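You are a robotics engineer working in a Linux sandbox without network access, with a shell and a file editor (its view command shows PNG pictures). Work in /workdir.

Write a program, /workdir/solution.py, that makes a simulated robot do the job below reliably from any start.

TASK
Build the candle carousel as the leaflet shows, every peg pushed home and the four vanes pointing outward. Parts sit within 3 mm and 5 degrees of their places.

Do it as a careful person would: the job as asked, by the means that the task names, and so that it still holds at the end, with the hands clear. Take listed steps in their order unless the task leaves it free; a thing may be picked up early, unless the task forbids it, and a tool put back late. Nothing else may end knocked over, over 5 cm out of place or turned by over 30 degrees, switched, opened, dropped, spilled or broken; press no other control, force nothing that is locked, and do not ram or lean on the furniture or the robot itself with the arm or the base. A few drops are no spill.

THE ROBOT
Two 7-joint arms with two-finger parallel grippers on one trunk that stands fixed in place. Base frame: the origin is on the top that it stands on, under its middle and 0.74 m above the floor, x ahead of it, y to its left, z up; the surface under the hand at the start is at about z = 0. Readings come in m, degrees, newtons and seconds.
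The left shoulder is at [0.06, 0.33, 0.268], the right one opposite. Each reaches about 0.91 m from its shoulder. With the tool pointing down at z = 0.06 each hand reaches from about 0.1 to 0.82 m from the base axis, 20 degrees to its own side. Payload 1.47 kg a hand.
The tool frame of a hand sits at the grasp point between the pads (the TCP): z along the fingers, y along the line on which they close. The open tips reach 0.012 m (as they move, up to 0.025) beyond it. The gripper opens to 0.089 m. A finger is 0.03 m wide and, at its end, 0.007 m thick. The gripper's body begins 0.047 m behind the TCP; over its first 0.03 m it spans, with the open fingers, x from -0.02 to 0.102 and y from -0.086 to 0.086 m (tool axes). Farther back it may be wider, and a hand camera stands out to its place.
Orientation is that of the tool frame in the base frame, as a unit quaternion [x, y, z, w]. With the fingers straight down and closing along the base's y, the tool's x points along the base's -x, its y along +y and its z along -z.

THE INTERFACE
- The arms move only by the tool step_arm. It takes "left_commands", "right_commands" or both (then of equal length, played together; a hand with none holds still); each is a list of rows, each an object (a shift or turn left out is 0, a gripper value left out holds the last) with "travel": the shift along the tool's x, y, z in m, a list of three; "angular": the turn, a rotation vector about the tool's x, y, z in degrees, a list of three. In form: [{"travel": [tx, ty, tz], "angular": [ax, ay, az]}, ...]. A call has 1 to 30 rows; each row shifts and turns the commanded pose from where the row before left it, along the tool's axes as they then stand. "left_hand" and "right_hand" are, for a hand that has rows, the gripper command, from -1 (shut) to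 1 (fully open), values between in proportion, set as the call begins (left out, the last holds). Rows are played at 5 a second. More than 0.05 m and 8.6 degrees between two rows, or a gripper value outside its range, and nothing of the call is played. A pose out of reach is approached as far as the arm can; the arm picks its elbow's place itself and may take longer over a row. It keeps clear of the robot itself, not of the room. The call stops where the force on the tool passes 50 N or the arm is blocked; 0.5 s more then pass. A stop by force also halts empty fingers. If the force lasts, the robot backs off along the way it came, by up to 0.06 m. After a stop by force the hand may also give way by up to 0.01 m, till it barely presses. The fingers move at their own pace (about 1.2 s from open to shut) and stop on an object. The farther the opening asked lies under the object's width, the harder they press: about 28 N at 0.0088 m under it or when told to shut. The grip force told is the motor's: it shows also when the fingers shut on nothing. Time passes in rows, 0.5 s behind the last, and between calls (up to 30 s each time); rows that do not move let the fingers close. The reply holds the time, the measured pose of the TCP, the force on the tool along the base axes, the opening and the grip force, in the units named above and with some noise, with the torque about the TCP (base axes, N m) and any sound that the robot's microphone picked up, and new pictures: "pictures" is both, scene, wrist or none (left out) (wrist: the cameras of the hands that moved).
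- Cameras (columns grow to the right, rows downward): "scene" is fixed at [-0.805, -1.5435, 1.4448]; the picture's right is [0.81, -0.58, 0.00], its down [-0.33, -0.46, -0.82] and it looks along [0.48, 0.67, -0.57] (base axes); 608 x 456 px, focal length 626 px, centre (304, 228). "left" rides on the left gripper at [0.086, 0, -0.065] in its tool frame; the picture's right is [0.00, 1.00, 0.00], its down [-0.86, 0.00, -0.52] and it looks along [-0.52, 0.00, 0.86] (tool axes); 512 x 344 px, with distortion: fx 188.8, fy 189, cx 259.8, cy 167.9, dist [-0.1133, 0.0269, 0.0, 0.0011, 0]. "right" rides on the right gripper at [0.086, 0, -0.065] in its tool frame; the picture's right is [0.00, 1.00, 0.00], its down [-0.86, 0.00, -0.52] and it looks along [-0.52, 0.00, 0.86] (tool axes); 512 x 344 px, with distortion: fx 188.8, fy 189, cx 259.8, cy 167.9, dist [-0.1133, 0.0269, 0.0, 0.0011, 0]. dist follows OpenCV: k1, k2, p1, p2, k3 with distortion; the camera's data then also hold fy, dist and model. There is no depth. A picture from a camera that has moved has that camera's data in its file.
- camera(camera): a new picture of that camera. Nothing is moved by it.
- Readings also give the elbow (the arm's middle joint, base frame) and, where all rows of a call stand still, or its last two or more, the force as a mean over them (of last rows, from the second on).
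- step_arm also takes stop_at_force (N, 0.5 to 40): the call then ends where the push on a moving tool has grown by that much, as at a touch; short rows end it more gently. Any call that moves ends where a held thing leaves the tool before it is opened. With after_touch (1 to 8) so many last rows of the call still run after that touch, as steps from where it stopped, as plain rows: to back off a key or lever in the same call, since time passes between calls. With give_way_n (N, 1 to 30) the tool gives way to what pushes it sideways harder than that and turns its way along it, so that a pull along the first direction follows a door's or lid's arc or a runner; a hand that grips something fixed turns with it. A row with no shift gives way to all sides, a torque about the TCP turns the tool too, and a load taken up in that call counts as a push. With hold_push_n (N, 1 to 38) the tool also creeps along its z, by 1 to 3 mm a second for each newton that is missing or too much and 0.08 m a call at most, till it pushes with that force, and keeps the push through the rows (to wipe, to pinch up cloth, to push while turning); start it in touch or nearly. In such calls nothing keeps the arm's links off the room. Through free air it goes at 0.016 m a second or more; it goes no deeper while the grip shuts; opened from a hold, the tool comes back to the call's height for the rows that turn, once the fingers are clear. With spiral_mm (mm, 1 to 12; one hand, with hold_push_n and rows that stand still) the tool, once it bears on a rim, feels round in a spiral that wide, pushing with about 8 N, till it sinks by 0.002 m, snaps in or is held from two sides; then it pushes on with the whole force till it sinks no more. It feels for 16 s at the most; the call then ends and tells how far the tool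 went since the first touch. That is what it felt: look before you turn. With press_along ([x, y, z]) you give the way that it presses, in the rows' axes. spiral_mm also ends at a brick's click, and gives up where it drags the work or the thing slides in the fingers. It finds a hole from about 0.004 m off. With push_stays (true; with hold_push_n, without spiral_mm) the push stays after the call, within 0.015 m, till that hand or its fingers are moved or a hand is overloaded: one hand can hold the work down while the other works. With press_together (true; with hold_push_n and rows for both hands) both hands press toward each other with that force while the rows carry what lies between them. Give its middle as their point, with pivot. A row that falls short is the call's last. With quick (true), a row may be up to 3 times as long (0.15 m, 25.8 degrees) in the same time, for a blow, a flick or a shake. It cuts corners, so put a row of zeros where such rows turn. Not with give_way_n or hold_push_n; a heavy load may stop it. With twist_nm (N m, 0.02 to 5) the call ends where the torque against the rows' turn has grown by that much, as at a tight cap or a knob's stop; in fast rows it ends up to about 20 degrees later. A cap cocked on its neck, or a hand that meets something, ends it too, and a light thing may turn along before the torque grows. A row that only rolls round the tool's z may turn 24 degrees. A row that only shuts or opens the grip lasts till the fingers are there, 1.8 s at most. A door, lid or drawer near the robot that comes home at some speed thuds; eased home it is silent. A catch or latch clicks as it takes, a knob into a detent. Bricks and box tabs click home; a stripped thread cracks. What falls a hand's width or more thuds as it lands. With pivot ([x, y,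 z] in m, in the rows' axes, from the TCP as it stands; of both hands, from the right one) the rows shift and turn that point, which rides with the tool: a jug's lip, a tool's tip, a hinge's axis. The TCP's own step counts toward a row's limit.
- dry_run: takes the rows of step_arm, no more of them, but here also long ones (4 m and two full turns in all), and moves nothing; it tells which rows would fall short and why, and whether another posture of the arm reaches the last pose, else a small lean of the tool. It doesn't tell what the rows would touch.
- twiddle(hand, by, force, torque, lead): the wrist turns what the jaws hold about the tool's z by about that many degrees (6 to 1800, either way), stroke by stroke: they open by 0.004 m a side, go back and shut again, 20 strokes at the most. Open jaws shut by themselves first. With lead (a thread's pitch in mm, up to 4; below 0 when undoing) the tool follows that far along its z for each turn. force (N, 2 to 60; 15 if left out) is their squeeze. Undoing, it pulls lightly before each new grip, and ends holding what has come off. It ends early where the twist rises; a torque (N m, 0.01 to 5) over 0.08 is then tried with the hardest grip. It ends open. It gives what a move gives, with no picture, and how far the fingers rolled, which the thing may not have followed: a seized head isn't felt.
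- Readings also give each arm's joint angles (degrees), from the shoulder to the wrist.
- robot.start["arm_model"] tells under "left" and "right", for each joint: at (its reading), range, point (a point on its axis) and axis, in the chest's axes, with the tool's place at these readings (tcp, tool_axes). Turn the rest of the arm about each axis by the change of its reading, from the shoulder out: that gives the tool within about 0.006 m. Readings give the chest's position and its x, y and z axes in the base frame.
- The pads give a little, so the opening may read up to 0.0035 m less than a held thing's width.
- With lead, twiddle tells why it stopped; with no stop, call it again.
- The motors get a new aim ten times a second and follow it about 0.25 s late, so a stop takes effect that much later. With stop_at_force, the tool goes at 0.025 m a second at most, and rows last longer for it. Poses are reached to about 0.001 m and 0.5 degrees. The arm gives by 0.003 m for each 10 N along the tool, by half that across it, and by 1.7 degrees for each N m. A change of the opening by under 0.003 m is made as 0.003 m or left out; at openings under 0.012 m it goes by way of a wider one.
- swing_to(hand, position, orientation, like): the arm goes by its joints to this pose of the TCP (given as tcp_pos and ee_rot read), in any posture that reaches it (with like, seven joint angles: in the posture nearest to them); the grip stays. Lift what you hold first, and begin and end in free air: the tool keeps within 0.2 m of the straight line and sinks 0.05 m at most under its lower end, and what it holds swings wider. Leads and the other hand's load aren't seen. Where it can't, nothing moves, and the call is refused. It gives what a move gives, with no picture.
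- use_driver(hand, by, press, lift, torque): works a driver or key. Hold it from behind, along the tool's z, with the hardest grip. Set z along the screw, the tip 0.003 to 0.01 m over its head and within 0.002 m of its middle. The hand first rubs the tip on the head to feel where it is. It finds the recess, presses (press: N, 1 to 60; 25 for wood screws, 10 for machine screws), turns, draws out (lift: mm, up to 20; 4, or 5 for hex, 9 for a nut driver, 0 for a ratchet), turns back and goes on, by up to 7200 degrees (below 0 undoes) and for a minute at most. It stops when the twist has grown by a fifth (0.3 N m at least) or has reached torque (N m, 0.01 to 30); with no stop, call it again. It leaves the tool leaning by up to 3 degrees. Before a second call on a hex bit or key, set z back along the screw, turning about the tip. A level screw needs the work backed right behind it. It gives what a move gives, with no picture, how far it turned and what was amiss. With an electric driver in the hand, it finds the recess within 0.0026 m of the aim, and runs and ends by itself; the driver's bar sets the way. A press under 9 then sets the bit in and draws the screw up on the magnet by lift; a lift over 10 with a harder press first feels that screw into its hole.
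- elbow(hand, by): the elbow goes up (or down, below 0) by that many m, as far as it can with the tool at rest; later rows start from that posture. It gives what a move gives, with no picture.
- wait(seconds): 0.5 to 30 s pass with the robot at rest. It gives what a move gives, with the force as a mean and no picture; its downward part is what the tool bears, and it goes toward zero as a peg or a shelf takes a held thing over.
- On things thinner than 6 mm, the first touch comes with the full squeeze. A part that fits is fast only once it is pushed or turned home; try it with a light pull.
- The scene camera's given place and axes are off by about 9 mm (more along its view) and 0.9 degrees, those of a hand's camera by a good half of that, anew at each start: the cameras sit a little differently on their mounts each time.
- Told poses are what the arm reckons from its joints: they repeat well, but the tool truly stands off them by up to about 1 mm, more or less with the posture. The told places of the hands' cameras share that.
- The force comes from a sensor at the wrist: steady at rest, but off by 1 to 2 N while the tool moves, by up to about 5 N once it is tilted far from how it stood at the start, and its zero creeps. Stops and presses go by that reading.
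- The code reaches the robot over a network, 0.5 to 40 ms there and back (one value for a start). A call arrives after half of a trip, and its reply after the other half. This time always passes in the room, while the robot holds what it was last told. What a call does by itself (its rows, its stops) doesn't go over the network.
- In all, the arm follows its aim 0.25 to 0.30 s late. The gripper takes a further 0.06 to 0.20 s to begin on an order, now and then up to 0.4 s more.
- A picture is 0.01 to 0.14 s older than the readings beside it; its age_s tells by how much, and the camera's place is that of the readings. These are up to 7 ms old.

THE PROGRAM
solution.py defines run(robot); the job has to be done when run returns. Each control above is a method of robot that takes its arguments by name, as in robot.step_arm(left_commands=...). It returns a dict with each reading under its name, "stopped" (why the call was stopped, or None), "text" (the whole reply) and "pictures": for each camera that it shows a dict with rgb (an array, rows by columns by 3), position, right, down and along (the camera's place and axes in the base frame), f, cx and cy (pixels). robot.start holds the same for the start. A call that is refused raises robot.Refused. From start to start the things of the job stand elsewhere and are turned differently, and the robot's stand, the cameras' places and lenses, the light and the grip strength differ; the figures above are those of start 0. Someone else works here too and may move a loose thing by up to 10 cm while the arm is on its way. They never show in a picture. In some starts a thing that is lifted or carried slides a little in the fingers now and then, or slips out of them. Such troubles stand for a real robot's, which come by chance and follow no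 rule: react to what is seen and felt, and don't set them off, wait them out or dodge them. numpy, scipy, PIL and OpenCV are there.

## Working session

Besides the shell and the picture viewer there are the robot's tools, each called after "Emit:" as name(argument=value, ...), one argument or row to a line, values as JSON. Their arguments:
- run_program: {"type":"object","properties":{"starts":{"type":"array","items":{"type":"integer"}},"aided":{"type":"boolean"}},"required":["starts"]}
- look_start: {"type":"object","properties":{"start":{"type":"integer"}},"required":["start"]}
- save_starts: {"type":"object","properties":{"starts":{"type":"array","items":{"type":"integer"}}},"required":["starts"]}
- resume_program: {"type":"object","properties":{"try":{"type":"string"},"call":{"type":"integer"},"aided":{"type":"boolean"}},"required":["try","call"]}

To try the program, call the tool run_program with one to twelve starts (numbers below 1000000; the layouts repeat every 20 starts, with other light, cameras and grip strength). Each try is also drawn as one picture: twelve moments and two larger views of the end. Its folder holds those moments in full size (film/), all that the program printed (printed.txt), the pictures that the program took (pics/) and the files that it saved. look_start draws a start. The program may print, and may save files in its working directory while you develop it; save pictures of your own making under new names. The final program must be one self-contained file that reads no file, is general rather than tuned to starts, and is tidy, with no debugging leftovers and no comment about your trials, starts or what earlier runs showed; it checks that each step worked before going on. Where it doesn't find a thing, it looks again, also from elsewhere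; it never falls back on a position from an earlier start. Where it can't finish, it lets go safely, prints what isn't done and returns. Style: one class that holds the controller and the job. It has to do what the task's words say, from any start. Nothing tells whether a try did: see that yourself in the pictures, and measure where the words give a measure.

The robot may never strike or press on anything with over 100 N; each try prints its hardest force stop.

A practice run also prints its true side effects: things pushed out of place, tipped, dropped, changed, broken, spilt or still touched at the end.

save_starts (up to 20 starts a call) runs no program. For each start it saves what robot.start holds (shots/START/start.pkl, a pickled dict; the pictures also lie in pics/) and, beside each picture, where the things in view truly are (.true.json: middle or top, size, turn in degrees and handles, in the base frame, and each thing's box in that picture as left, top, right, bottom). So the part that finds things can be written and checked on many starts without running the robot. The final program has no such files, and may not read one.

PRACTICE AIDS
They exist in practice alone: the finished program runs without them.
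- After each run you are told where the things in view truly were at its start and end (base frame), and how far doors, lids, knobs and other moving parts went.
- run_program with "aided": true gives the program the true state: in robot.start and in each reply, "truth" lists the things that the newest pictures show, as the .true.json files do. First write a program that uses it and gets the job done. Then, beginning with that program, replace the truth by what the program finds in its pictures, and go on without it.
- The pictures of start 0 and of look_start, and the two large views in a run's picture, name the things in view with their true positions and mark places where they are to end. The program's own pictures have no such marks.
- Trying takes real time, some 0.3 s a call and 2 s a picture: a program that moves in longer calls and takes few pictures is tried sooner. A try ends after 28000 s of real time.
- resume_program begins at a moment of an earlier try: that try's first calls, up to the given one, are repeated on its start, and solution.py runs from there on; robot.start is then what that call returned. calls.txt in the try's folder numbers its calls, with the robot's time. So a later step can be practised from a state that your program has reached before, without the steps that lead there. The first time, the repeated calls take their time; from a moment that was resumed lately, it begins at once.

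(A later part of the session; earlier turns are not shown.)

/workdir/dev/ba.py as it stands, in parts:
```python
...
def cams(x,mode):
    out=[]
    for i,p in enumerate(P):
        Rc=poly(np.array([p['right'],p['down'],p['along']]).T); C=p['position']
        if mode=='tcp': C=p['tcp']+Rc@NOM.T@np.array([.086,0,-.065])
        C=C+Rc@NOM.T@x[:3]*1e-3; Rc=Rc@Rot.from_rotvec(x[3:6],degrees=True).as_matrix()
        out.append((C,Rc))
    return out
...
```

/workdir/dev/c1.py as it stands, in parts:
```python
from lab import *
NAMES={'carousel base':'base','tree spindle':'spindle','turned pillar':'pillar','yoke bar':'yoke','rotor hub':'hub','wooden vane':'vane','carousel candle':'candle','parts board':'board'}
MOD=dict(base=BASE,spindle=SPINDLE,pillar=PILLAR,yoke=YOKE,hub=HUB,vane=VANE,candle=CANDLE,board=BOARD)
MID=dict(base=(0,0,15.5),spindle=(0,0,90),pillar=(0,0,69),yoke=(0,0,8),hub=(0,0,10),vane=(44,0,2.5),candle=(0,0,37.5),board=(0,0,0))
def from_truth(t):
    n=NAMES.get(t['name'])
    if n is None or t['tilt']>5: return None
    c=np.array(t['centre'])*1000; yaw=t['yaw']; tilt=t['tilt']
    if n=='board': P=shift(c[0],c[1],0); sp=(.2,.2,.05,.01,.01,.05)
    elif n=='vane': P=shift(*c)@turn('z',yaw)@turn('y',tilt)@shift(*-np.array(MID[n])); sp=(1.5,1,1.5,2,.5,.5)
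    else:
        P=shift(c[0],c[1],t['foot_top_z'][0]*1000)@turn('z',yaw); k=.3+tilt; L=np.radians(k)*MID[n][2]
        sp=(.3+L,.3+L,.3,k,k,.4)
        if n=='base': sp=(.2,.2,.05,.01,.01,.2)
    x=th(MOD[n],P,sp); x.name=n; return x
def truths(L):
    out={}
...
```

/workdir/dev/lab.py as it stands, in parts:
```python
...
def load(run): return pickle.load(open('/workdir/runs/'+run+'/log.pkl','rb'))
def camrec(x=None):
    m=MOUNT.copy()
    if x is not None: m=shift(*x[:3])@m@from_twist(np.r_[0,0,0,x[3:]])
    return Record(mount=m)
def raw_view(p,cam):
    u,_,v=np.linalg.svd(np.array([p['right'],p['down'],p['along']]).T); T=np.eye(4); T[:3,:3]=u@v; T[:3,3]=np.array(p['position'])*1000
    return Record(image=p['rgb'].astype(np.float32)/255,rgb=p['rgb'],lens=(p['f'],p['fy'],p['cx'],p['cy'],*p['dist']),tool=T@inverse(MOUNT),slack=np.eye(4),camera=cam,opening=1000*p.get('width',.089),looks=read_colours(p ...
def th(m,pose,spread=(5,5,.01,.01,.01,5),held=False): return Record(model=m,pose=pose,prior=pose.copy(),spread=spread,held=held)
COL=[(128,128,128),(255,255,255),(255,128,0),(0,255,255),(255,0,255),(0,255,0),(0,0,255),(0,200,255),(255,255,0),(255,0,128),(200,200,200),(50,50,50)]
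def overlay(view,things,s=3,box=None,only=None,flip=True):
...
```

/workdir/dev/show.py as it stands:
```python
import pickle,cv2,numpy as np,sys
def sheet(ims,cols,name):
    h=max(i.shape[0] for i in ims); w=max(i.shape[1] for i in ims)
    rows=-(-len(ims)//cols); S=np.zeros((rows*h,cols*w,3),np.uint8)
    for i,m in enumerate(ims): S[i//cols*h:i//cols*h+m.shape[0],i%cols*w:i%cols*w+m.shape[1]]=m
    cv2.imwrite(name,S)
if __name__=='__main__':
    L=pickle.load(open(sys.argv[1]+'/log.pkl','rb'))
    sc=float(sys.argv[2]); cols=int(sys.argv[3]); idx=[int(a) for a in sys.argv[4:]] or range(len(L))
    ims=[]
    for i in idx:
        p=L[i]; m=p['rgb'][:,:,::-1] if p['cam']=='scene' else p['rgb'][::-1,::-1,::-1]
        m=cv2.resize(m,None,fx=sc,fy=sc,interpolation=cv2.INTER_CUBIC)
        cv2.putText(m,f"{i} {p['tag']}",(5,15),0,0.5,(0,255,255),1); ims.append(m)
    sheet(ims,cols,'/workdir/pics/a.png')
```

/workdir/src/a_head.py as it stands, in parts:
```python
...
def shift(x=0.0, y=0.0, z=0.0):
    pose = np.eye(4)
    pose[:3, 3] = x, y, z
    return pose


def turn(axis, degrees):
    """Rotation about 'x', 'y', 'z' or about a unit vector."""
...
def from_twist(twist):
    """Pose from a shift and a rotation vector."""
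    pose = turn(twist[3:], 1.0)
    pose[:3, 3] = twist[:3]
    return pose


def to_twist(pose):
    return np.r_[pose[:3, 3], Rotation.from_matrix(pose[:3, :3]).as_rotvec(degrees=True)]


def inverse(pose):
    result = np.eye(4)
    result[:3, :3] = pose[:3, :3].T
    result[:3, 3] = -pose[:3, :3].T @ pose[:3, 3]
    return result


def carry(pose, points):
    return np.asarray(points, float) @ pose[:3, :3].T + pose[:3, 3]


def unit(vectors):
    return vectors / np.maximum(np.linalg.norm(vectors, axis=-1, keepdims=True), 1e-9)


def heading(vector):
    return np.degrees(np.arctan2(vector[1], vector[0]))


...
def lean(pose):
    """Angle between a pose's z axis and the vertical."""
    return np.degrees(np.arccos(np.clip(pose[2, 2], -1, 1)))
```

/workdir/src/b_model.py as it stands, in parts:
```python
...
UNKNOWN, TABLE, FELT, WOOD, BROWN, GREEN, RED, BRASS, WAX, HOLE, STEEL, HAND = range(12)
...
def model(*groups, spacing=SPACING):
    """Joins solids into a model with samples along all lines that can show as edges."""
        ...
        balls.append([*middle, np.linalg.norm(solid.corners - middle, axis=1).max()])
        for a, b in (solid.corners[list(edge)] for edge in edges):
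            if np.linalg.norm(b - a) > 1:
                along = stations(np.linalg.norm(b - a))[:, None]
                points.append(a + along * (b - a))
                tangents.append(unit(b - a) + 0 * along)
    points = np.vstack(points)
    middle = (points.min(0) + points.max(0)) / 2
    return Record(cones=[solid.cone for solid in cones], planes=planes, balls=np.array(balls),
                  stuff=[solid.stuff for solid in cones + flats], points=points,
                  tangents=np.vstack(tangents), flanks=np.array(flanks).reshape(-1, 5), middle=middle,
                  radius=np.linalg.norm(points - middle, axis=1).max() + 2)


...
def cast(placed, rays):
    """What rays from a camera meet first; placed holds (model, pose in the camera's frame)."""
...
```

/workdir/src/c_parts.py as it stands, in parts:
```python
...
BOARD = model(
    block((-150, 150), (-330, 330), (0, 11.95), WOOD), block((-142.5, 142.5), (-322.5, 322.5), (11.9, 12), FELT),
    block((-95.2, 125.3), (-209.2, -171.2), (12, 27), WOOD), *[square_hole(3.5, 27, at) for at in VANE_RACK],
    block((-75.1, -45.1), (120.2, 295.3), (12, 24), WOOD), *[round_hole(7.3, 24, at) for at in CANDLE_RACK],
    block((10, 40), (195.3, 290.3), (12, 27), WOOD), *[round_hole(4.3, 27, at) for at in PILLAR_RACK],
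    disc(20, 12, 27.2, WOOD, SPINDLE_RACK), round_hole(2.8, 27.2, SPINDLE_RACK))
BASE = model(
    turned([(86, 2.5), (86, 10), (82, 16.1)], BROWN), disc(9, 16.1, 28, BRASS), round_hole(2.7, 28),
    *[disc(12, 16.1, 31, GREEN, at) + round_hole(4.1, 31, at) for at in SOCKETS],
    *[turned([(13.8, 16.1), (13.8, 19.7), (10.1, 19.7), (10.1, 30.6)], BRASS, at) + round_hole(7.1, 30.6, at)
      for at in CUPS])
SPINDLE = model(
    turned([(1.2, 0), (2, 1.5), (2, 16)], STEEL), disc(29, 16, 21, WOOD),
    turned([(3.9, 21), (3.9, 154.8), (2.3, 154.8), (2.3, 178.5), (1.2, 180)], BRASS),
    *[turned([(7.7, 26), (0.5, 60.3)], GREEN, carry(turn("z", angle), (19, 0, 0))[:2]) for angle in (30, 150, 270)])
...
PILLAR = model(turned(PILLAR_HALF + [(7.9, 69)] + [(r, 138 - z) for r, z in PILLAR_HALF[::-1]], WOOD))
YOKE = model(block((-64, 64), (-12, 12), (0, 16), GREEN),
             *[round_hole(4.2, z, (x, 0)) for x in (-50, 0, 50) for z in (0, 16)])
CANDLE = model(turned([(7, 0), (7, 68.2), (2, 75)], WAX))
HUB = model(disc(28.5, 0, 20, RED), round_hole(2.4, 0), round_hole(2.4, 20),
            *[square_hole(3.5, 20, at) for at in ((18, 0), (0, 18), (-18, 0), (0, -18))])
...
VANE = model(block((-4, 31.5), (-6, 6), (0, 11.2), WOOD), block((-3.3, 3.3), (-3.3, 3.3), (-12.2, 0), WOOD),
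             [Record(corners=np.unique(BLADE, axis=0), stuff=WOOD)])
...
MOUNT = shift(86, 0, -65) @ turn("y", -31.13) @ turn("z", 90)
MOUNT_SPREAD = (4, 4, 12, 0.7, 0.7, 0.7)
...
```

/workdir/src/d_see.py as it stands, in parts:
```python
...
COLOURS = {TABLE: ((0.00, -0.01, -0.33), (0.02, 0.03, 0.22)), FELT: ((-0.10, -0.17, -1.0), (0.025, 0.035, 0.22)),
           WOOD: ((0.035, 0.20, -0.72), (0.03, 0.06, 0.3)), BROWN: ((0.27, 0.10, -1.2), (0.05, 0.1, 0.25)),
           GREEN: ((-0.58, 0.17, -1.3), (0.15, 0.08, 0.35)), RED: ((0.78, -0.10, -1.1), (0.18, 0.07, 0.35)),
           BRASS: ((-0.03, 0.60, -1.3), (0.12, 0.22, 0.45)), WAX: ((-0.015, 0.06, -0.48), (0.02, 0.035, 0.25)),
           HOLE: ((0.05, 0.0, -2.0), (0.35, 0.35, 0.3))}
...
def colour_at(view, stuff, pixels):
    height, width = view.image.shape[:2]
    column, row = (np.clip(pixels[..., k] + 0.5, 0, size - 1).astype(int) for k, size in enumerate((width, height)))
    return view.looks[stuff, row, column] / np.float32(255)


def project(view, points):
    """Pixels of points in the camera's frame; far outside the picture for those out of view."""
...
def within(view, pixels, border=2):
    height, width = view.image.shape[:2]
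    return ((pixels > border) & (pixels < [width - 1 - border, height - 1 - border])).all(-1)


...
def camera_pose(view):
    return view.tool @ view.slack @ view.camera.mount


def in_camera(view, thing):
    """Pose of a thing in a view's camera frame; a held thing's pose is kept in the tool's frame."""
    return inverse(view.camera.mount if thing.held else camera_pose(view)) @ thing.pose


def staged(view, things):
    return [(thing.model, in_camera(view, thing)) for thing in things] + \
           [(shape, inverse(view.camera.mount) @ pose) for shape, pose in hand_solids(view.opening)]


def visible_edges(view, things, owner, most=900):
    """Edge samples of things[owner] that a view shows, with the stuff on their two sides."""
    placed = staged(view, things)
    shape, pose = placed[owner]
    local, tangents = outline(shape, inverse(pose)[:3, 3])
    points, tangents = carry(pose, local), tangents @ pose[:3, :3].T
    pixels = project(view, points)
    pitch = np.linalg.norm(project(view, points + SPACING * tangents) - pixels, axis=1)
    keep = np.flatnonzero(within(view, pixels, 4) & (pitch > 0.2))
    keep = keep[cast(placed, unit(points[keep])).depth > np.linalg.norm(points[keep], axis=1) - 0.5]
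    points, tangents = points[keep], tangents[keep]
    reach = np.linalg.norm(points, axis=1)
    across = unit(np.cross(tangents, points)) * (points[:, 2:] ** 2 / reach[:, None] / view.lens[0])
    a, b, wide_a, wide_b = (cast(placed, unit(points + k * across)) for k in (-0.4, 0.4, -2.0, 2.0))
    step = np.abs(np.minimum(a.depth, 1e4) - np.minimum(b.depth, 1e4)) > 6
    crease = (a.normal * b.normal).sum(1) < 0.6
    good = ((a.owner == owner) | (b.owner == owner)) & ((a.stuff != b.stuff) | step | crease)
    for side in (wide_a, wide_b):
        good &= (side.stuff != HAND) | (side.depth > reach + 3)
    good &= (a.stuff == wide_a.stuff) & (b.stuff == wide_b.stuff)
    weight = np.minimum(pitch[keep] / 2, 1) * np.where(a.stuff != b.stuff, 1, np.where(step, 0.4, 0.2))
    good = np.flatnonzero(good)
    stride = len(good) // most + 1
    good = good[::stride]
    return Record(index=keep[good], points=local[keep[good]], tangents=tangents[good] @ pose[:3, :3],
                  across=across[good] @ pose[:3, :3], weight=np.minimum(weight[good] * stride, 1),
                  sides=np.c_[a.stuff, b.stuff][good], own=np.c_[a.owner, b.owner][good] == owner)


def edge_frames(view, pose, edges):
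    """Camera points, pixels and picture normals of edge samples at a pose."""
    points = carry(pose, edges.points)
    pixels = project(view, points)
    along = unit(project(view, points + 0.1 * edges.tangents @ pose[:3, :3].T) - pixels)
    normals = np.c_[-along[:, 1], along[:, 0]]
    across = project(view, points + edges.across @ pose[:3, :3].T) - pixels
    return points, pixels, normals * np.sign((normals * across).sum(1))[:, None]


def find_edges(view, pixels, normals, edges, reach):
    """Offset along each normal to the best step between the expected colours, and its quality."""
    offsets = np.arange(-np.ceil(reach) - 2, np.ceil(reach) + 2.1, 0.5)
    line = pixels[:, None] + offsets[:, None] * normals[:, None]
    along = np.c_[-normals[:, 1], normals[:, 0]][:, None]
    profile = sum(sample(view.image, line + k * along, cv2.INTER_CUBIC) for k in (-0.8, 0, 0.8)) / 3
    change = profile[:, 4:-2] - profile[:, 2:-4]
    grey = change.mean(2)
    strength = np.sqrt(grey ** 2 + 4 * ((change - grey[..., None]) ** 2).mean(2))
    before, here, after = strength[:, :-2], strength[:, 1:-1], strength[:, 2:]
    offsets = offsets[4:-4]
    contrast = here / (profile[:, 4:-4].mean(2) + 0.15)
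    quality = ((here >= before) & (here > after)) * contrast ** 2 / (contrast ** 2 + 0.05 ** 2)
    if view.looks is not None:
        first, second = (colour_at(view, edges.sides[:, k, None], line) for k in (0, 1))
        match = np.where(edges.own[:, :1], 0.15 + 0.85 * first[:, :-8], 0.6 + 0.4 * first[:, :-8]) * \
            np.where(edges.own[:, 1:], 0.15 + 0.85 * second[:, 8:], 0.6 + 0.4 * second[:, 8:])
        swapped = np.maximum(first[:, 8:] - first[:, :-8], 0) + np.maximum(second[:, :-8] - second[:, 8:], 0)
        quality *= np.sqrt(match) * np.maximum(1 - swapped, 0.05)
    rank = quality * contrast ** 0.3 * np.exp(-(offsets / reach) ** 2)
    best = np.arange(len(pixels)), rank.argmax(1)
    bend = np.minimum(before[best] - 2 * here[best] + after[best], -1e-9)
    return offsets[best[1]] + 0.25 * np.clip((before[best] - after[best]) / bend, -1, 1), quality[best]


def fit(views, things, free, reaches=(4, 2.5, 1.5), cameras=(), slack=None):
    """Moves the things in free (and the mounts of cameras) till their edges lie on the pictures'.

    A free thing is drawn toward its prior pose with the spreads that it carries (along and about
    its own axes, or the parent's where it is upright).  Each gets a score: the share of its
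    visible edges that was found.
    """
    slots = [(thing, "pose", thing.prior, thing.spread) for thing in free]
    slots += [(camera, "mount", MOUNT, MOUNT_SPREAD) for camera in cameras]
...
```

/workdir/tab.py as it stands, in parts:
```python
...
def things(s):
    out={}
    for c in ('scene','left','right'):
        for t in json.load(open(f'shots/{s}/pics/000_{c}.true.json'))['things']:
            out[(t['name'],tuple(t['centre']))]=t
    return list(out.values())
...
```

View /workdir/pics/a.png

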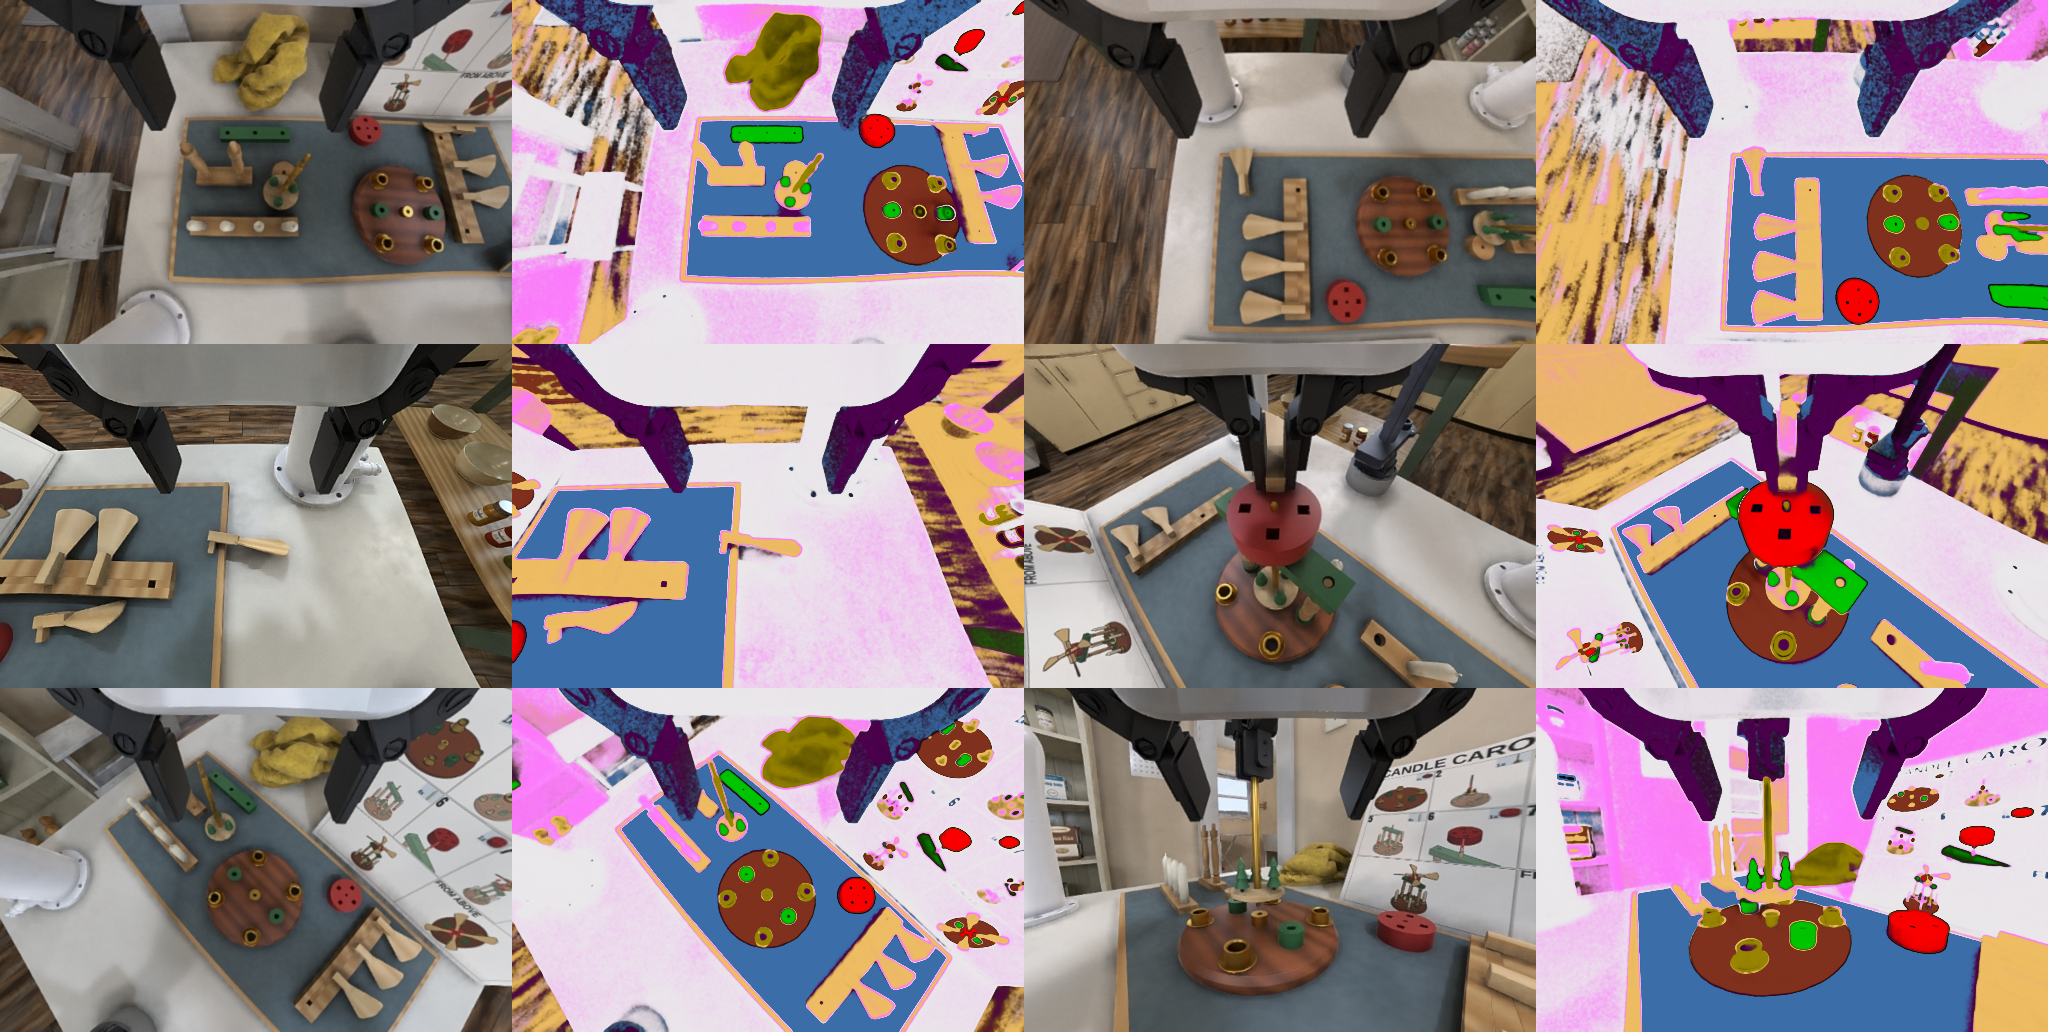

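```bash
cd /workdir && python3 - <<'EOF'
s=open('src/d_see.py').read()
s=s.replace("WOOD: ((0.035, 0.20, -0.72), (0.03, 0.06, 0.3))","WOOD: ((0.03, 0.18, -0.68), (0.03, 0.06, 0.3))").replace("WAX: ((-0.015, 0.06, -0.48), (0.02, 0.035, 0.25))","WAX: ((-0.015, 0.05, -0.48), (0.02, 0.025, 0.25))")
i=s.index('def fit(')
s=s[:i]+'''def make_thing(kind, pose):
    return Record(kind=kind, model=kind.model, pose=pose, held=False, score=0.0, shown=0.0)


def free(thing, spread, pivot=None):
    """Lets a fit move a thing, by about spread along and about its parent's axes at a pivot."""
    pivot = carry(thing.pose, thing.model.middle) if pivot is None else pivot
    return Record(holder=thing, key="pose", prior=thing.pose, spread=spread, frame=inverse(thing.pose) @ shift(*pivot))


def free_mount(camera):
    return Record(holder=camera, key="mount", prior=MOUNT, spread=MOUNT_SPREAD, frame=np.eye(4))


def free_view(view, spread=(0.5, 0.5, 0.5, 0.1, 0.1, 0.1)):
    return Record(holder=view, key="slack", prior=np.eye(4), spread=spread, frame=np.eye(4))


def fit(views, things, slots, reaches=(4, 2.5, 1.5)):
    """Moves what the slots set free till the things' edges lie on those of the pictures.

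    Each free thing gets a score: the share of its visible edges that was found.
    """
    column = {id(slot.holder): k for k, slot in enumerate(slots)}
    stiffness = np.concatenate([np.asarray(slot.spread, float) ** -2 for slot in slots])
    owners = [k for k, thing in enumerate(things) if id(thing) in column]
    for reach in reaches:
        pairs = [(view, things[k], visible_edges(view, things, k)) for view in views for k in owners]
        pairs = [pair for pair in pairs if len(pair[2].points) > 3]
        for _ in range(2):
            marks = []
            for view, thing, edges in pairs:
                pixels, normals = edge_frames(view, in_camera(view, thing), edges)
                offset, quality = find_edges(view, pixels, normals, edges, reach)
                marks.append((pixels + offset[:, None] * normals, normals, quality))
            for softness in (reach / 2, reach / 3):
                hessian = np.diag(stiffness)
                pull = -stiffness * np.concatenate([to_twist(
                    inverse(slot.prior @ slot.frame) @ getattr(slot.holder, slot.key) @ slot.frame) for slot in slots])
                tally = {id(things[k]): np.zeros(2) for k in owners}
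                for (view, thing, edges), (targets, normals, quality) in zip(pairs, marks):
                    pose = in_camera(view, thing)
                    points = carry(pose, edges.points)
                    pixels = project(view, points + 0.01 * np.eye(4, 3, -1)[:, None])
                    error = ((targets - pixels[0]) * normals).sum(1)
                    slope = ((pixels[1:] - pixels[0]) * normals).sum(2).T / 0.01
                    frames = [(thing, pose @ slots[column[id(thing)]].frame, 1), (view.camera, np.eye(4), -1)]
                    frames += [] if thing.held else [(view, inverse(view.camera.mount), -1)]
                    frames = [frame for frame in frames if id(frame[0]) in column]
                    jacobian = np.hstack([sign * np.c_[slope @ frame[:3, :3], np.radians(
                        np.cross(points - frame[:3, 3], slope) @ frame[:3, :3])] for _, frame, sign in frames])
                    index = np.concatenate([6 * column[id(frame[0])] + np.arange(6) for frame in frames])
                    weight = edges.weight * quality / (1 + (error / softness) ** 2) ** 2
                    hessian[np.ix_(index, index)] += jacobian.T @ (jacobian * weight[:, None])
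                    pull[index] += jacobian.T @ (weight * error)
                    tally[id(thing)] += edges.weight @ (quality / (1 + (error / 0.9) ** 4)), edges.weight.sum()
                for slot, twist in zip(slots, np.linalg.solve(hessian, pull).reshape(-1, 6)):
                    moved = getattr(slot.holder, slot.key) @ slot.frame @ from_twist(twist) @ inverse(slot.frame)
                    setattr(slot.holder, slot.key, moved)
    for k in owners:
        found, things[k].shown = tally[id(things[k])]
        things[k].score = found / max(things[k].shown, 10)
'''
s=s.replace('''    """Camera points, pixels and picture normals of edge samples at a pose."""''','''    """Pixels and picture normals of edge samples at a pose."""''').replace("    return points, pixels, normals * np.sign","    return pixels, normals * np.sign").replace("Record(index=keep[good], points","Record(points")
s=s.replace('''    if view.looks is not None:
        first, second = (colour_at(view, edges.sides[:, k, None], line) for k in (0, 1))
        match = np.where(edges.own[:, :1], 0.15 + 0.85 * first[:, :-8], 0.6 + 0.4 * first[:, :-8]) * \\
            np.where(edges.own[:, 1:], 0.15 + 0.85 * second[:, 8:], 0.6 + 0.4 * second[:, 8:])
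        swapped = np.maximum(first[:, 8:] - first[:, :-8], 0) + np.maximum(second[:, :-8] - second[:, 8:], 0)
        quality *= np.sqrt(match) * np.maximum(1 - swapped, 0.05)
''','''    first, second = (colour_at(view, edges.sides[:, k, None], line) for k in (0, 1))
    doubt = np.where(edges.own, 0.85, 0.4)
    match = (1 - doubt[:, :1] * (1 - first[:, :-8])) * (1 - doubt[:, 1:] * (1 - second[:, 8:]))
    swapped = np.maximum(first[:, 8:] - first[:, :-8], 0) + np.maximum(second[:, :-8] - second[:, 8:], 0)
    quality *= np.sqrt(match) * np.maximum(1 - swapped, 0.05)
''')
open('src/d_see.py','w').write(s)

s=open('src/b_model.py').read()
s=s.replace("    return Record(cones=[solid.cone for solid in cones], planes=planes,","    return Record(cones=[solid.cone for solid in cones], planes=planes,")
s+='''

def clearance(shape, pose, points, limit=40.0):
    """Distances, up to a limit, from points to a model; below zero inside it.  Holes count as filled."""
    local = carry(inverse(pose), points)
    result = np.full(len(local), limit)
    close = np.flatnonzero(np.linalg.norm(local - shape.middle, axis=1) < shape.radius + limit)
    if len(close):
        local = local[close]
        gaps = [result[close]] + [(local @ faces[:, :3].T + faces[:, 3]).max(1) for faces in shape.planes]
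        if shape.cones:
            x, y, z0, z1, r0, r1 = np.array(shape.cones).T[..., None]
            z = local[:, 2]
            aside = np.hypot(local[:, 0] - x, local[:, 1] - y) - r0 - (r1 - r0) * np.clip((z - z0) / (z1 - z0), 0, 1)
            beyond = np.maximum(z0 - z, z - z1)
            gaps.append(np.where((aside > 0) & (beyond > 0), np.hypot(aside, beyond), np.maximum(aside, beyond)).min(0))
        result[close] = np.min(gaps, axis=0)
    return result


def skin(shape, eyes, count):
    """Points of a model's surface as seen from several eyes, with their normals and stuffs."""
    random, found = np.random.default_rng(0), []
    for eye in eyes:
        aims = random.uniform(shape.points.min(0), shape.points.max(0), (4 * count, 3))
        rays = unit(aims - eye)
        hit = cast([(shape, shift(*-eye))], rays)
        met = hit.owner == 0
        found.append(np.c_[eye + hit.depth[met, None] * rays[met], hit.normal[met], hit.stuff[met]])
    found = random.permutation(np.vstack(found))[:count]
    return found[:, :3], found[:, 3:6], found[:, 6].astype(int)
'''
open('src/b_model.py','w').write(s)
EOF
cat > src/e_find.py <<'EOF'


# ------------------------------------------------------------------ searching

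def backdrop(view, things):
    """Depth and stuff that the known things and the hand give to every second pixel of a view."""
    height, width = view.image.shape[:2]
    fx, fy, cx, cy, *bend = view.lens
    grid = np.float32(np.mgrid[:height:2, :width:2][::-1].reshape(2, -1).T)
    flat = cv2.undistortPoints(grid[:, None], np.array([[fx, 0, cx], [0, fy, cy], [0, 0, 1]]), np.array(bend))[:, 0]
    hit = cast(staged(view, things), unit(np.c_[flat, np.ones(len(flat))]))
    return [field.reshape((height + 1) // 2, -1) for field in (hit.depth, hit.stuff)]


def gather(views, known, stuffs, low, high, cell):
    """For a grid of places, how well the views agree that each stuff is there (from -1 to 1).

    A view has no say where a known thing hides the place or shows the same stuff behind it.
    """
    grid = np.stack(np.meshgrid(*[np.arange(a, b, cell, np.float32) for a, b in zip(low, high)], indexing="ij"), -1)
    places = grid.reshape(-1, 3)
    votes, voters = np.zeros((2, len(stuffs), len(places)), np.float32)
    for view in views:
        depth, behind = backdrop(view, known)
        depth = ndimage.minimum_filter(depth, 3)
        alike = [ndimage.maximum_filter(behind == stuff, 3) for stuff in stuffs]
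        pose = np.float32(inverse(camera_pose(view)))
        points = places @ pose[:3, :3].T + pose[:3, 3]
        pixels = project(view, points)
        seen = np.flatnonzero(within(view, pixels))
        column, row = (pixels[seen] / 2 + 0.5).astype(int).T
        distance = np.linalg.norm(points[seen], axis=1)
        say = (distance < depth[row, column] + 4) * np.minimum(250 / distance, 1.5)
        for k, stuff in enumerate(stuffs):
            vote = 2 * colour_at(view, stuff, pixels[seen]) - 1
            weight = say * ~(alike[k][row, column] & (vote > -0.6))
            votes[k, seen] += weight * vote
            voters[k, seen] += weight
    return (votes / (voters + 0.7)).reshape(-1, *grid.shape[:3])


def probes(shape, rest, count=90):
    """Points on a resting model and just outside it, with their stuffs and signed weights."""
    eyes = carry(inverse(rest), [carry(turn("z", 60 * k), (shape.radius + 150, 0, 400)) for k in range(6)])
    points, normals, stuffs = skin(shape, eyes, count)
    outer = points + 5 * normals
    clear = clearance(shape, np.eye(4), outer) > 4
    return (carry(rest, np.vstack([points - normals, outer[clear]])), np.r_[stuffs, stuffs[clear]],
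            np.r_[np.full(len(points), 1 / len(points)), np.full(clear.sum(), -0.5 / clear.sum())])


def guesses(views, known, kind, centre, span):
    """Rough poses of a kind of part near a place, the most promising first."""
    cell, margin = kind.cell, kind.model.radius + 3 * kind.cell
    stuffs = sorted(set(kind.model.stuff) - {STEEL})
    low = np.r_[np.asarray(centre[:2]) - span - margin, 0]
    high = np.r_[np.asarray(centre[:2]) + span + margin, kind.ceiling]
    evidence = np.pad(gather(views, known, stuffs, low, high, cell), ((0, 0), (0, 0), (0, 0), (0, 1)))
    promise = ndimage.uniform_filter(evidence[stuffs.index(kind.stuff)].max(2).clip(0) ** 2, 7)
    border = int(margin / cell)
    seeds = 2 * np.argwhere(promise[border:-border:2, border:-border:2] > 0.08) + border
    seeds = seeds[np.argsort(-promise[tuple(seeds.T)])[:500]]
    if not len(seeds):
        return []
    strides = np.array(evidence.strides) // evidence.itemsize
    found = []
    for rest, period in kind.rests:
        points, stuff, weight = probes(kind.model, rest)
        layer = np.searchsorted(stuffs, stuff).clip(0, len(stuffs) - 1)
        for yaw in np.arange(0, period, kind.yaw_step):
            across = np.rint(carry(turn("z", yaw), points)[:, :2] / cell).astype(int) @ strides[1:3] + layer * strides[0]
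            up = np.rint((points[:, 2] + np.array(kind.levels)[:, None]) / cell).astype(int).clip(0, evidence.shape[3] - 1)
            scores = evidence.ravel()[(seeds @ strides[1:3])[:, None, None] + (across + up)] @ np.float32(weight)
            seed, level = np.unravel_index(scores.argmax(), scores.shape)
            found.append((scores.max(), shift(*(low[:2] + cell * seeds[seed]), kind.levels[level]) @ turn("z", yaw) @ rest))
    return [pose for _, pose in sorted(found, key=lambda entry: -entry[0])]


def filled(views, things, thing):
    """Share of a thing's visible surface that has the right colours in the views."""
    points, _, stuffs = thing.kind.skin
    right = total = 0
    for view in views:
        spots = carry(in_camera(view, thing), points)
        pixels = project(view, spots)
        seen = within(view, pixels) & (cast(staged(view, things), unit(spots)).depth > np.linalg.norm(spots, axis=1) - 0.5)
        right += colour_at(view, stuffs[seen], pixels[seen]).sum()
        total += seen.sum()
    return right / max(total, 5)


def best_views(views, things, thing, count):
    """The views that show most of a thing."""
    owner = next(k for k, other in enumerate(things) if other is thing)
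    shown = [visible_edges(view, things, owner).weight.sum() for view in views]
    return [views[k] for k in np.argsort(shown)[::-1][:count] if shown[k] > 5]


def search(views, known, kind, centre, span):
    """The best match for one more part of a kind near a place, or None."""
    tried = []
    for pose in guesses(views, known, kind, centre, span)[:kind.tries]:
        thing = make_thing(kind, pose)
        tried.append(thing)
        some = best_views(views, known + [tried[0]], tried[0], 4) if len(tried) == 1 else some
        fit(some, known + [thing], [free(thing, kind.spread)], (6, 4, 2.5, 1.5))
        thing.merit = thing.score * filled(some, known + [thing], thing) ** 0.5
    return max(tried, key=lambda thing: thing.merit, default=None)
EOF
cat >> src/c_parts.py <<'EOF'


# ------------------------------------------------------------------ kinds of part

def resting(shape, attitude, period=360):
    """A model in an attitude with its middle over the origin and its foot on z = 0."""
    x, y, _ = carry(attitude, shape.middle)
    return shift(-x, -y, -carry(attitude, shape.points)[:, 2].min()) @ attitude, period


def make_kind(name, shape, stuff, rests, cell=3, yaw_step=15, tries=6, levels=(0, 6, 12, 20, 28), spread=(8, 8, 5, 8, 8, 15)):
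    eyes = shape.middle + 3 * shape.radius * unit(np.array(list(itertools.product((-1, 1), repeat=3))))
    rests = [resting(shape, *rest) for rest in rests]
    ceiling = min(max(carry(rest, shape.points)[:, 2].max() for rest, _ in rests) + levels[-1] + 2 * cell, 105)
    return Record(name=name, model=shape, stuff=stuff, rests=rests, cell=cell, yaw_step=yaw_step, tries=tries,
                  levels=levels, spread=spread, ceiling=ceiling, skin=skin(shape, eyes, 400))


UPRIGHT, LYING, FLAT = np.eye(4), turn("y", 90), (20, 20, 0.3, 0.1, 0.1, 10)
KINDS = {kind.name: kind for kind in (
    make_kind("board", BOARD, FELT, [(UPRIGHT,)], 6, 3, 1, (0,), (20, 20, 0.01, 0.01, 0.01, 5)),
    make_kind("base", BASE, BROWN, [(shift(z=-2.5), 180)], 4, 5, 3, (14.5,), (20, 20, 1, 0.5, 0.5, 10)),
    make_kind("spindle", SPINDLE, GREEN, [(UPRIGHT, 120)] + [(turn("y", 99.6) @ turn("z", k),) for k in (0, 40, 80)]),
    make_kind("pillar", PILLAR, WOOD, [(UPRIGHT, 1)] + [(turn("y", k), 360) for k in (78, 90)], yaw_step=10),
    make_kind("yoke", YOKE, GREEN, [(UPRIGHT, 180), (turn("x", 90), 180), (turn("y", 12),), (LYING, 180)], yaw_step=10),
    make_kind("candle", CANDLE, WAX, [(UPRIGHT, 1)] + [(turn("y", k),) for k in (75, 90, 105)]),
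    make_kind("hub", HUB, RED, [(UPRIGHT, 90), (turn("x", 180), 1), (LYING,)], tries=8),
    make_kind("vane", VANE, WOOD, [(turn("y", pitch) @ turn("x", roll),) for pitch in (-12, 0, 12) for roll in range(0, 360, 30)],
              tries=16, spread=(8, 8, 5, 20, 20, 15)))}
EOF
cd dev && python3 - <<'EOF'
s=open('lab.py').read()
s=s.replace("def th(m,pose,spread=(5,5,.01,.01,.01,5),held=False): return Record(model=m,pose=pose,prior=pose.copy(),spread=spread,held=held)\n","")
s+='''
NAMES={'carousel base':'base','tree spindle':'spindle','turned pillar':'pillar','yoke bar':'yoke','rotor hub':'hub','wooden vane':'vane','carousel candle':'candle','parts board':'board'}
MID=dict(base=(0,0,15.5),spindle=(0,0,90),pillar=(0,0,69),yoke=(0,0,8),hub=(0,0,10),vane=(44,0,2.5),candle=(0,0,37.5),board=(0,0,14))
def truths(L):
    out={}
    for p in L:
        for t in p['truth'] or []:
            if 'centre' in t: out[(t['name'],tuple(np.round(t['centre'],2)))]=t
    return list(out.values())
def versus(t,TR):
    c=carry(t.pose,MID[t.kind.name]); o=[x for x in TR if NAMES.get(x['name'])==t.kind.name]
    if not o: return 'no truth'
    x=min(o,key=lambda x:np.linalg.norm(np.array(x['centre'])*1000-c))
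    return f"{t.kind.name} {c.round(0)} err {(c-np.array(x['centre'])*1000).round(1)} yaw {heading(t.pose[:3,0]):.0f}/{x['yaw']:.0f} tilt {lean(t.pose):.0f}/{x['tilt']:.0f} sc {t.score:.2f} n {t.shown:.0f}"
'''
open('lab.py','w').write(s)
EOF
cat > s1.py <<'EOF'
from lab import *
MO=pickle.load(open('mounts.pkl','rb'))
for r in list(MO)[int(sys.argv[1]):int(sys.argv[2])]:
    L=load(r); TR=truths(L); cams={'left':camrec(),'right':camrec()}; V=[raw_view(p,cams[p['cam']]) for p in L[:8]]; print('==',r)
    t0=time.time()
    board=make_thing(KINDS['board'],guesses(V,[],KINDS['board'],(320,0),np.array([120,120]))[0]); T=[board]; print(versus(board,TR),time.time()-t0)
    fit(V,T,[free(board,board.kind.spread)]+[free_mount(c) for c in cams.values()],(14,10,7,5,3,2)); print(versus(board,TR),time.time()-t0)
    def look(n,c=board.pose[:3,3]-[50,0,0],s=np.array([220,400])):
        t0=time.time(); t=search(V,T,KINDS[n],c,s); T.append(t); print(versus(t,TR),'m %.2f t %.1f'%(t.merit,time.time()-t0),flush=True); return t
    base=look('base')
    fit(V,T,[free(board,board.kind.spread),free(base,FLAT)]+[free_mount(c) for c in cams.values()]+[free_view(v) for v in V],(3,2,1.5))
    print([(to_twist(inverse(MO[r]['mounts'][h])@c.mount)).round(1) for h,c in cams.items()])
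    for n in 'hub yoke spindle pillar pillar candle candle candle candle vane vane vane vane'.split(): look(n)
EOF
timeout 550 python3 s1.py 0 2
```

```text
== 012_start100
board [279.  55.  14.] err [-10.7  80.3  -0. ] yaw -177/-90 tilt 0/0 sc 0.00 n 0 0.27445220947265625
board [289.  61.  14.] err [-1.3 85.9  0. ] yaw -180/-90 tilt 0/0 sc 0.43 n 6230 1.5477981567382812
base [274. -26.  29.] err [-1.2 -1.   0.5] yaw 90/-90 tilt 0/0 sc 0.68 n 1748 m 0.63 t 2.0
[array([-0.1, -0.3, -0.8, -0.1, -0. , -0. ]), array([-0.2,  0.2, -0.4, -0. ,  0. , -0. ])]
hub [ 389. -140.   25.] err [-1.2  0.5  3.4] yaw -67/-90 tilt 82/0 sc 0.50 n 131 m 0.47 t 2.7
yoke [395. 165.  20.] err [0.2 0.2 0.1] yaw 90/-90 tilt 7/0 sc 0.59 n 428 m 0.56 t 3.2
spindle [319. 114. 102.] err [-1.  -0.5  0.4] yaw 30/-90 tilt 0/0 sc 0.71 n 678 m 0.59 t 4.0
pillar [237. 162.  17.] err [-78.  -28.5 -65.2] yaw -147/-90 tilt 90/0 sc 0.38 n 350 m 0.34 t 3.3
pillar [ 271. -229.   26.] err [ -43.8 -418.5  -56. ] yaw 179/-90 tilt 89/0 sc 0.38 n 308 m 0.36 t 3.4
candle [229. 205.  50.] err [-1.4 -0.4 -0.4] yaw -8/-90 tilt 0/0 sc 0.59 n 160 m 0.51 t 2.4
candle [229. 114.  50.] err [-1.4 -1.  -0. ] yaw -7/-90 tilt 0/0 sc 0.69 n 142 m 0.57 t 2.2
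candle [229. 160.  50.] err [-1.3 -0.4  0.5] yaw 6/-90 tilt 1/0 sc 0.72 n 103 m 0.58 t 2.1
candle [228. 250.  47.] err [-1.7 -0.  -3. ] yaw 7/-90 tilt 1/0 sc 0.64 n 88 m 0.54 t 2.0
vane [  50. -191.   15.] err [-4.5  5.3  2.6] yaw 22/22 tilt 104/77 sc 0.65 n 241 m 0.60 t 4.0
vane [216. 178.  21.] err [161.  374.1   8.7] yaw 89/22 tilt 83/77 sc 0.45 n 43 m 0.42 t 3.9
vane [ 402. -245.   39.] err [ 6.6  7.8 10.7] yaw -85/-90 tilt 95/3 sc 0.44 n 295 m 0.42 t 3.9
vane [ 334. -254.   36.] err [-1.1 -1.   8.3] yaw -90/-90 tilt 178/3 sc 0.81 n 280 m 0.78 t 4.2
== 012_start103
board [ 279. -101.   14.] err [-10.7 -75.7   0. ] yaw -3/-90 tilt 0/0 sc 0.00 n 0 0.2598741054534912
board [ 289. -105.   14.] err [ -0.9 -80.    0. ] yaw 0/-90 tilt 0/0 sc 0.48 n 6258 1.4766952991485596
base [274. -24.  28.] err [-1.1  0.5  0. ] yaw 90/-90 tilt 0/0 sc 0.72 n 1667 m 0.67 t 1.9
[array([ 0. , -0.7, -0.9, -0.1,  0. ,  0.1]), array([ 0.6,  0.2, -0.5,  0. , -0.1, -0. ])]
hub [ 339. -156.   25.] err [-0.4  0.3  2.5] yaw -77/91 tilt 79/0 sc 0.56 n 145 m 0.52 t 2.5
yoke [399. 131.  21.] err [-1.1  0.9  0.6] yaw -92/-92 tilt 1/0 sc 0.69 n 450 m 0.63 t 2.8
spindle [319. 116. 102.] err [-0.9  1.   0.1] yaw 30/-90 tilt 0/0 sc 0.73 n 633 m 0.62 t 3.7
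pillar [ 261. -203.   30.] err [ -54.  -393.4  -51.6] yaw -0/-90 tilt 78/0 sc 0.34 n 389 m 0.33 t 3.3
pillar [ 261. -228.   23.] err [ -54.2 -418.1  -59.1] yaw 180/-90 tilt 90/0 sc 0.36 n 341 m 0.34 t 3.5
candle [229. 160.  50.] err [-1.3  0.1 -0.1] yaw -2/-90 tilt 1/0 sc 0.74 n 128 m 0.63 t 2.2
candle [229. 115.  50.] err [-1.5  0.2  0.2] yaw 6/-90 tilt 0/0 sc 0.83 n 116 m 0.69 t 2.1
candle [228. 205.  49.] err [-1.6  0.4 -1.2] yaw -1/-90 tilt 1/0 sc 0.69 n 126 m 0.56 t 2.2
candle [229. 250.  49.] err [-1.3  0.2 -1.3] yaw 0/-90 tilt 1/0 sc 0.62 n 134 m 0.48 t 2.2
vane [ 402. -244.   34.] err [7.2 8.7 5.7] yaw -85/-90 tilt 97/3 sc 0.45 n 260 m 0.43 t 3.9
vane [ 162. -240.   17.] err [-0.4 -0.4  2.5] yaw -40/-40 tilt 13/15 sc 0.74 n 222 m 0.65 t 4.1
vane [318. 218.  36.] err [-16.9 470.9   7.5] yaw -95/-90 tilt 88/3 sc 0.44 n 278 m 0.42 t 4.3
vane [306. 217.  25.] err [-29.3 470.1  -3.4] yaw -93/-90 tilt 53/3 sc 0.41 n 184 m 0.40 t 4.2
```

```bash
cd /workdir && sed -i 's/\.clip(0) \*\* 2, 7)/.clip(0) ** 2, int(0.4 * margin \/ cell))/; s/> 0.08) + border/> 0.05) + border/; s/def probes(shape, rest, count=90):/def probes(shape, rest):/; s/skin(shape, eyes, count)$/skin(shape, eyes, int(40 + shape.radius))/' src/e_find.py && cd dev && (timeout 550 python3 s1.py 0 1 > /tmp/o1 & timeout 550 python3 s1.py 7 8 > /tmp/o2; wait; cat /tmp/o1 /tmp/o2)
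```

```text
== 012_start100
board [291. -29.  14.] err [ 1.3 -3.7  0. ] yaw 0/-90 tilt 0/0 sc 0.00 n 0 0.3111863136291504
board [289. -26.  14.] err [-1.2 -1.3  0. ] yaw 0/-90 tilt 0/0 sc 0.70 n 6122 1.485311508178711
base [274. -26.  28.] err [-1.2 -1.1  0.5] yaw 90/-90 tilt 0/0 sc 0.66 n 1772 m 0.61 t 1.9
[array([-0. , -0.2, -0.5, -0. ,  0. , -0. ]), array([-0.2,  0. , -0.1, -0. ,  0. , -0. ])]
hub [ 389. -141.   24.] err [-0.7 -1.2  2.1] yaw -63/-90 tilt 87/0 sc 0.44 n 164 m 0.42 t 2.4
yoke [395. 165.  18.] err [ 0.5 -0.2 -1.7] yaw 90/-90 tilt 8/0 sc 0.58 n 461 m 0.55 t 2.9
spindle [319. 115. 102.] err [-1.1 -0.3  0.1] yaw 30/-90 tilt 0/0 sc 0.75 n 650 m 0.63 t 3.8
pillar [ 335. -243.   34.] err [  19.5 -432.7  -47.8] yaw -78/-90 tilt 91/0 sc 0.33 n 295 m 0.29 t 3.0
pillar [ 274. -244.   31.] err [ -41.1 -433.9  -50.7] yaw -78/-90 tilt 96/0 sc 0.33 n 304 m 0.29 t 2.8
candle [229. 114.  50.] err [-1.4 -0.8 -0.1] yaw 7/-90 tilt 0/0 sc 0.82 n 129 m 0.69 t 2.0
candle [229. 159.  51.] err [-1.3 -0.7  0.9] yaw 6/-90 tilt 1/0 sc 0.77 n 115 m 0.64 t 1.9
candle [229. 249.  50.] err [-1.3 -0.7 -0.2] yaw 4/-90 tilt 1/0 sc 0.57 n 109 m 0.50 t 1.9
candle [229. 204.  50.] err [-1.2 -0.7 -0.4] yaw 3/-90 tilt 1/0 sc 0.76 n 104 m 0.66 t 2.0
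vane [  53. -197.   12.] err [-1.6 -0.5  0.3] yaw 22/22 tilt 76/77 sc 0.68 n 237 m 0.64 t 3.9
vane [ 394. -254.   29.] err [-0.6 -0.7  0.7] yaw -91/-90 tilt 3/3 sc 0.87 n 260 m 0.82 t 4.2
vane [ 331. -249.   35.] err [-3.7  3.6  7.1] yaw -100/-90 tilt 45/3 sc 0.50 n 177 m 0.47 t 4.5
vane [ 271. -249.   24.] err [-4.5  3.6 -4.2] yaw 77/-90 tilt 26/3 sc 0.45 n 73 m 0.42 t 3.3
== 012_start113
board [339.  31.  14.] err [-0.7  6.3  0. ] yaw 0/-90 tilt 0/0 sc 0.00 n 0 0.3152952194213867
board [340.  25.  14.] err [-0.1  0.4 -0. ] yaw -0/-90 tilt 0/0 sc 0.69 n 6125 1.5153896808624268
base [282.  21.  28.] err [-0.4  0.8  0.1] yaw 82/-98 tilt 0/0 sc 0.73 n 1759 m 0.69 t 1.9
[array([ 0.1,  0.4, -0.3,  0. , -0. ,  0. ]), array([-0.5,  0.4, -0.3,  0.1,  0. , -0. ])]
hub [451.  50.  26.] err [-1.8 -2.4  3.9] yaw 64/9 tilt 88/0 sc 0.48 n 201 m 0.45 t 2.5
yoke [446. 216.  20.] err [0.6 0.7 0.2] yaw -90/-90 tilt 2/0 sc 0.70 n 466 m 0.63 t 3.0
spindle [347. 170. 102.] err [0.1 1.  0.2] yaw -26/-26 tilt 0/0 sc 0.74 n 597 m 0.63 t 3.9
pillar [ 270. -129.   28.] err [ -94.7 -369.4  -54.5] yaw 19/-90 tilt 66/0 sc 0.33 n 219 m 0.30 t 3.0
pillar [ 444. -192.   37.] err [  78.7 -431.7  -45.2] yaw 110/-90 tilt 86/0 sc 0.30 n 119 m 0.28 t 2.7
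candle [280. 211.  50.] err [-0.1  0.6 -0.1] yaw 0/-90 tilt 1/0 sc 0.67 n 107 m 0.60 t 2.0
candle [280. 166.  50.] err [-0.1  0.8  0.2] yaw 0/-90 tilt 0/0 sc 0.79 n 109 m 0.68 t 2.0
candle [280. 301.  49.] err [ 0.2  1.4 -0.6] yaw 1/-90 tilt 0/0 sc 0.79 n 95 m 0.68 t 2.0
candle [280. 256.  51.] err [0.1 1.2 0.6] yaw 0/-90 tilt 1/0 sc 0.84 n 73 m 0.71 t 2.0
vane [ 384. -202.   29.] err [-0.5  0.7  0.7] yaw -90/-90 tilt 3/3 sc 0.92 n 305 m 0.88 t 4.4
vane [ 216. -229.   19.] err [-0.5  0.5  1.6] yaw -156/-156 tilt 27/26 sc 0.81 n 335 m 0.74 t 4.5
vane [ 446. -203.   32.] err [1.  0.2 4.4] yaw -91/-90 tilt 174/3 sc 0.86 n 147 m 0.81 t 4.5
vane [396. 314.  12.] err [127.5 448.4 -11.7] yaw 18/-161 tilt 143/6 sc 0.64 n 9 m 0.61 t 3.7
```

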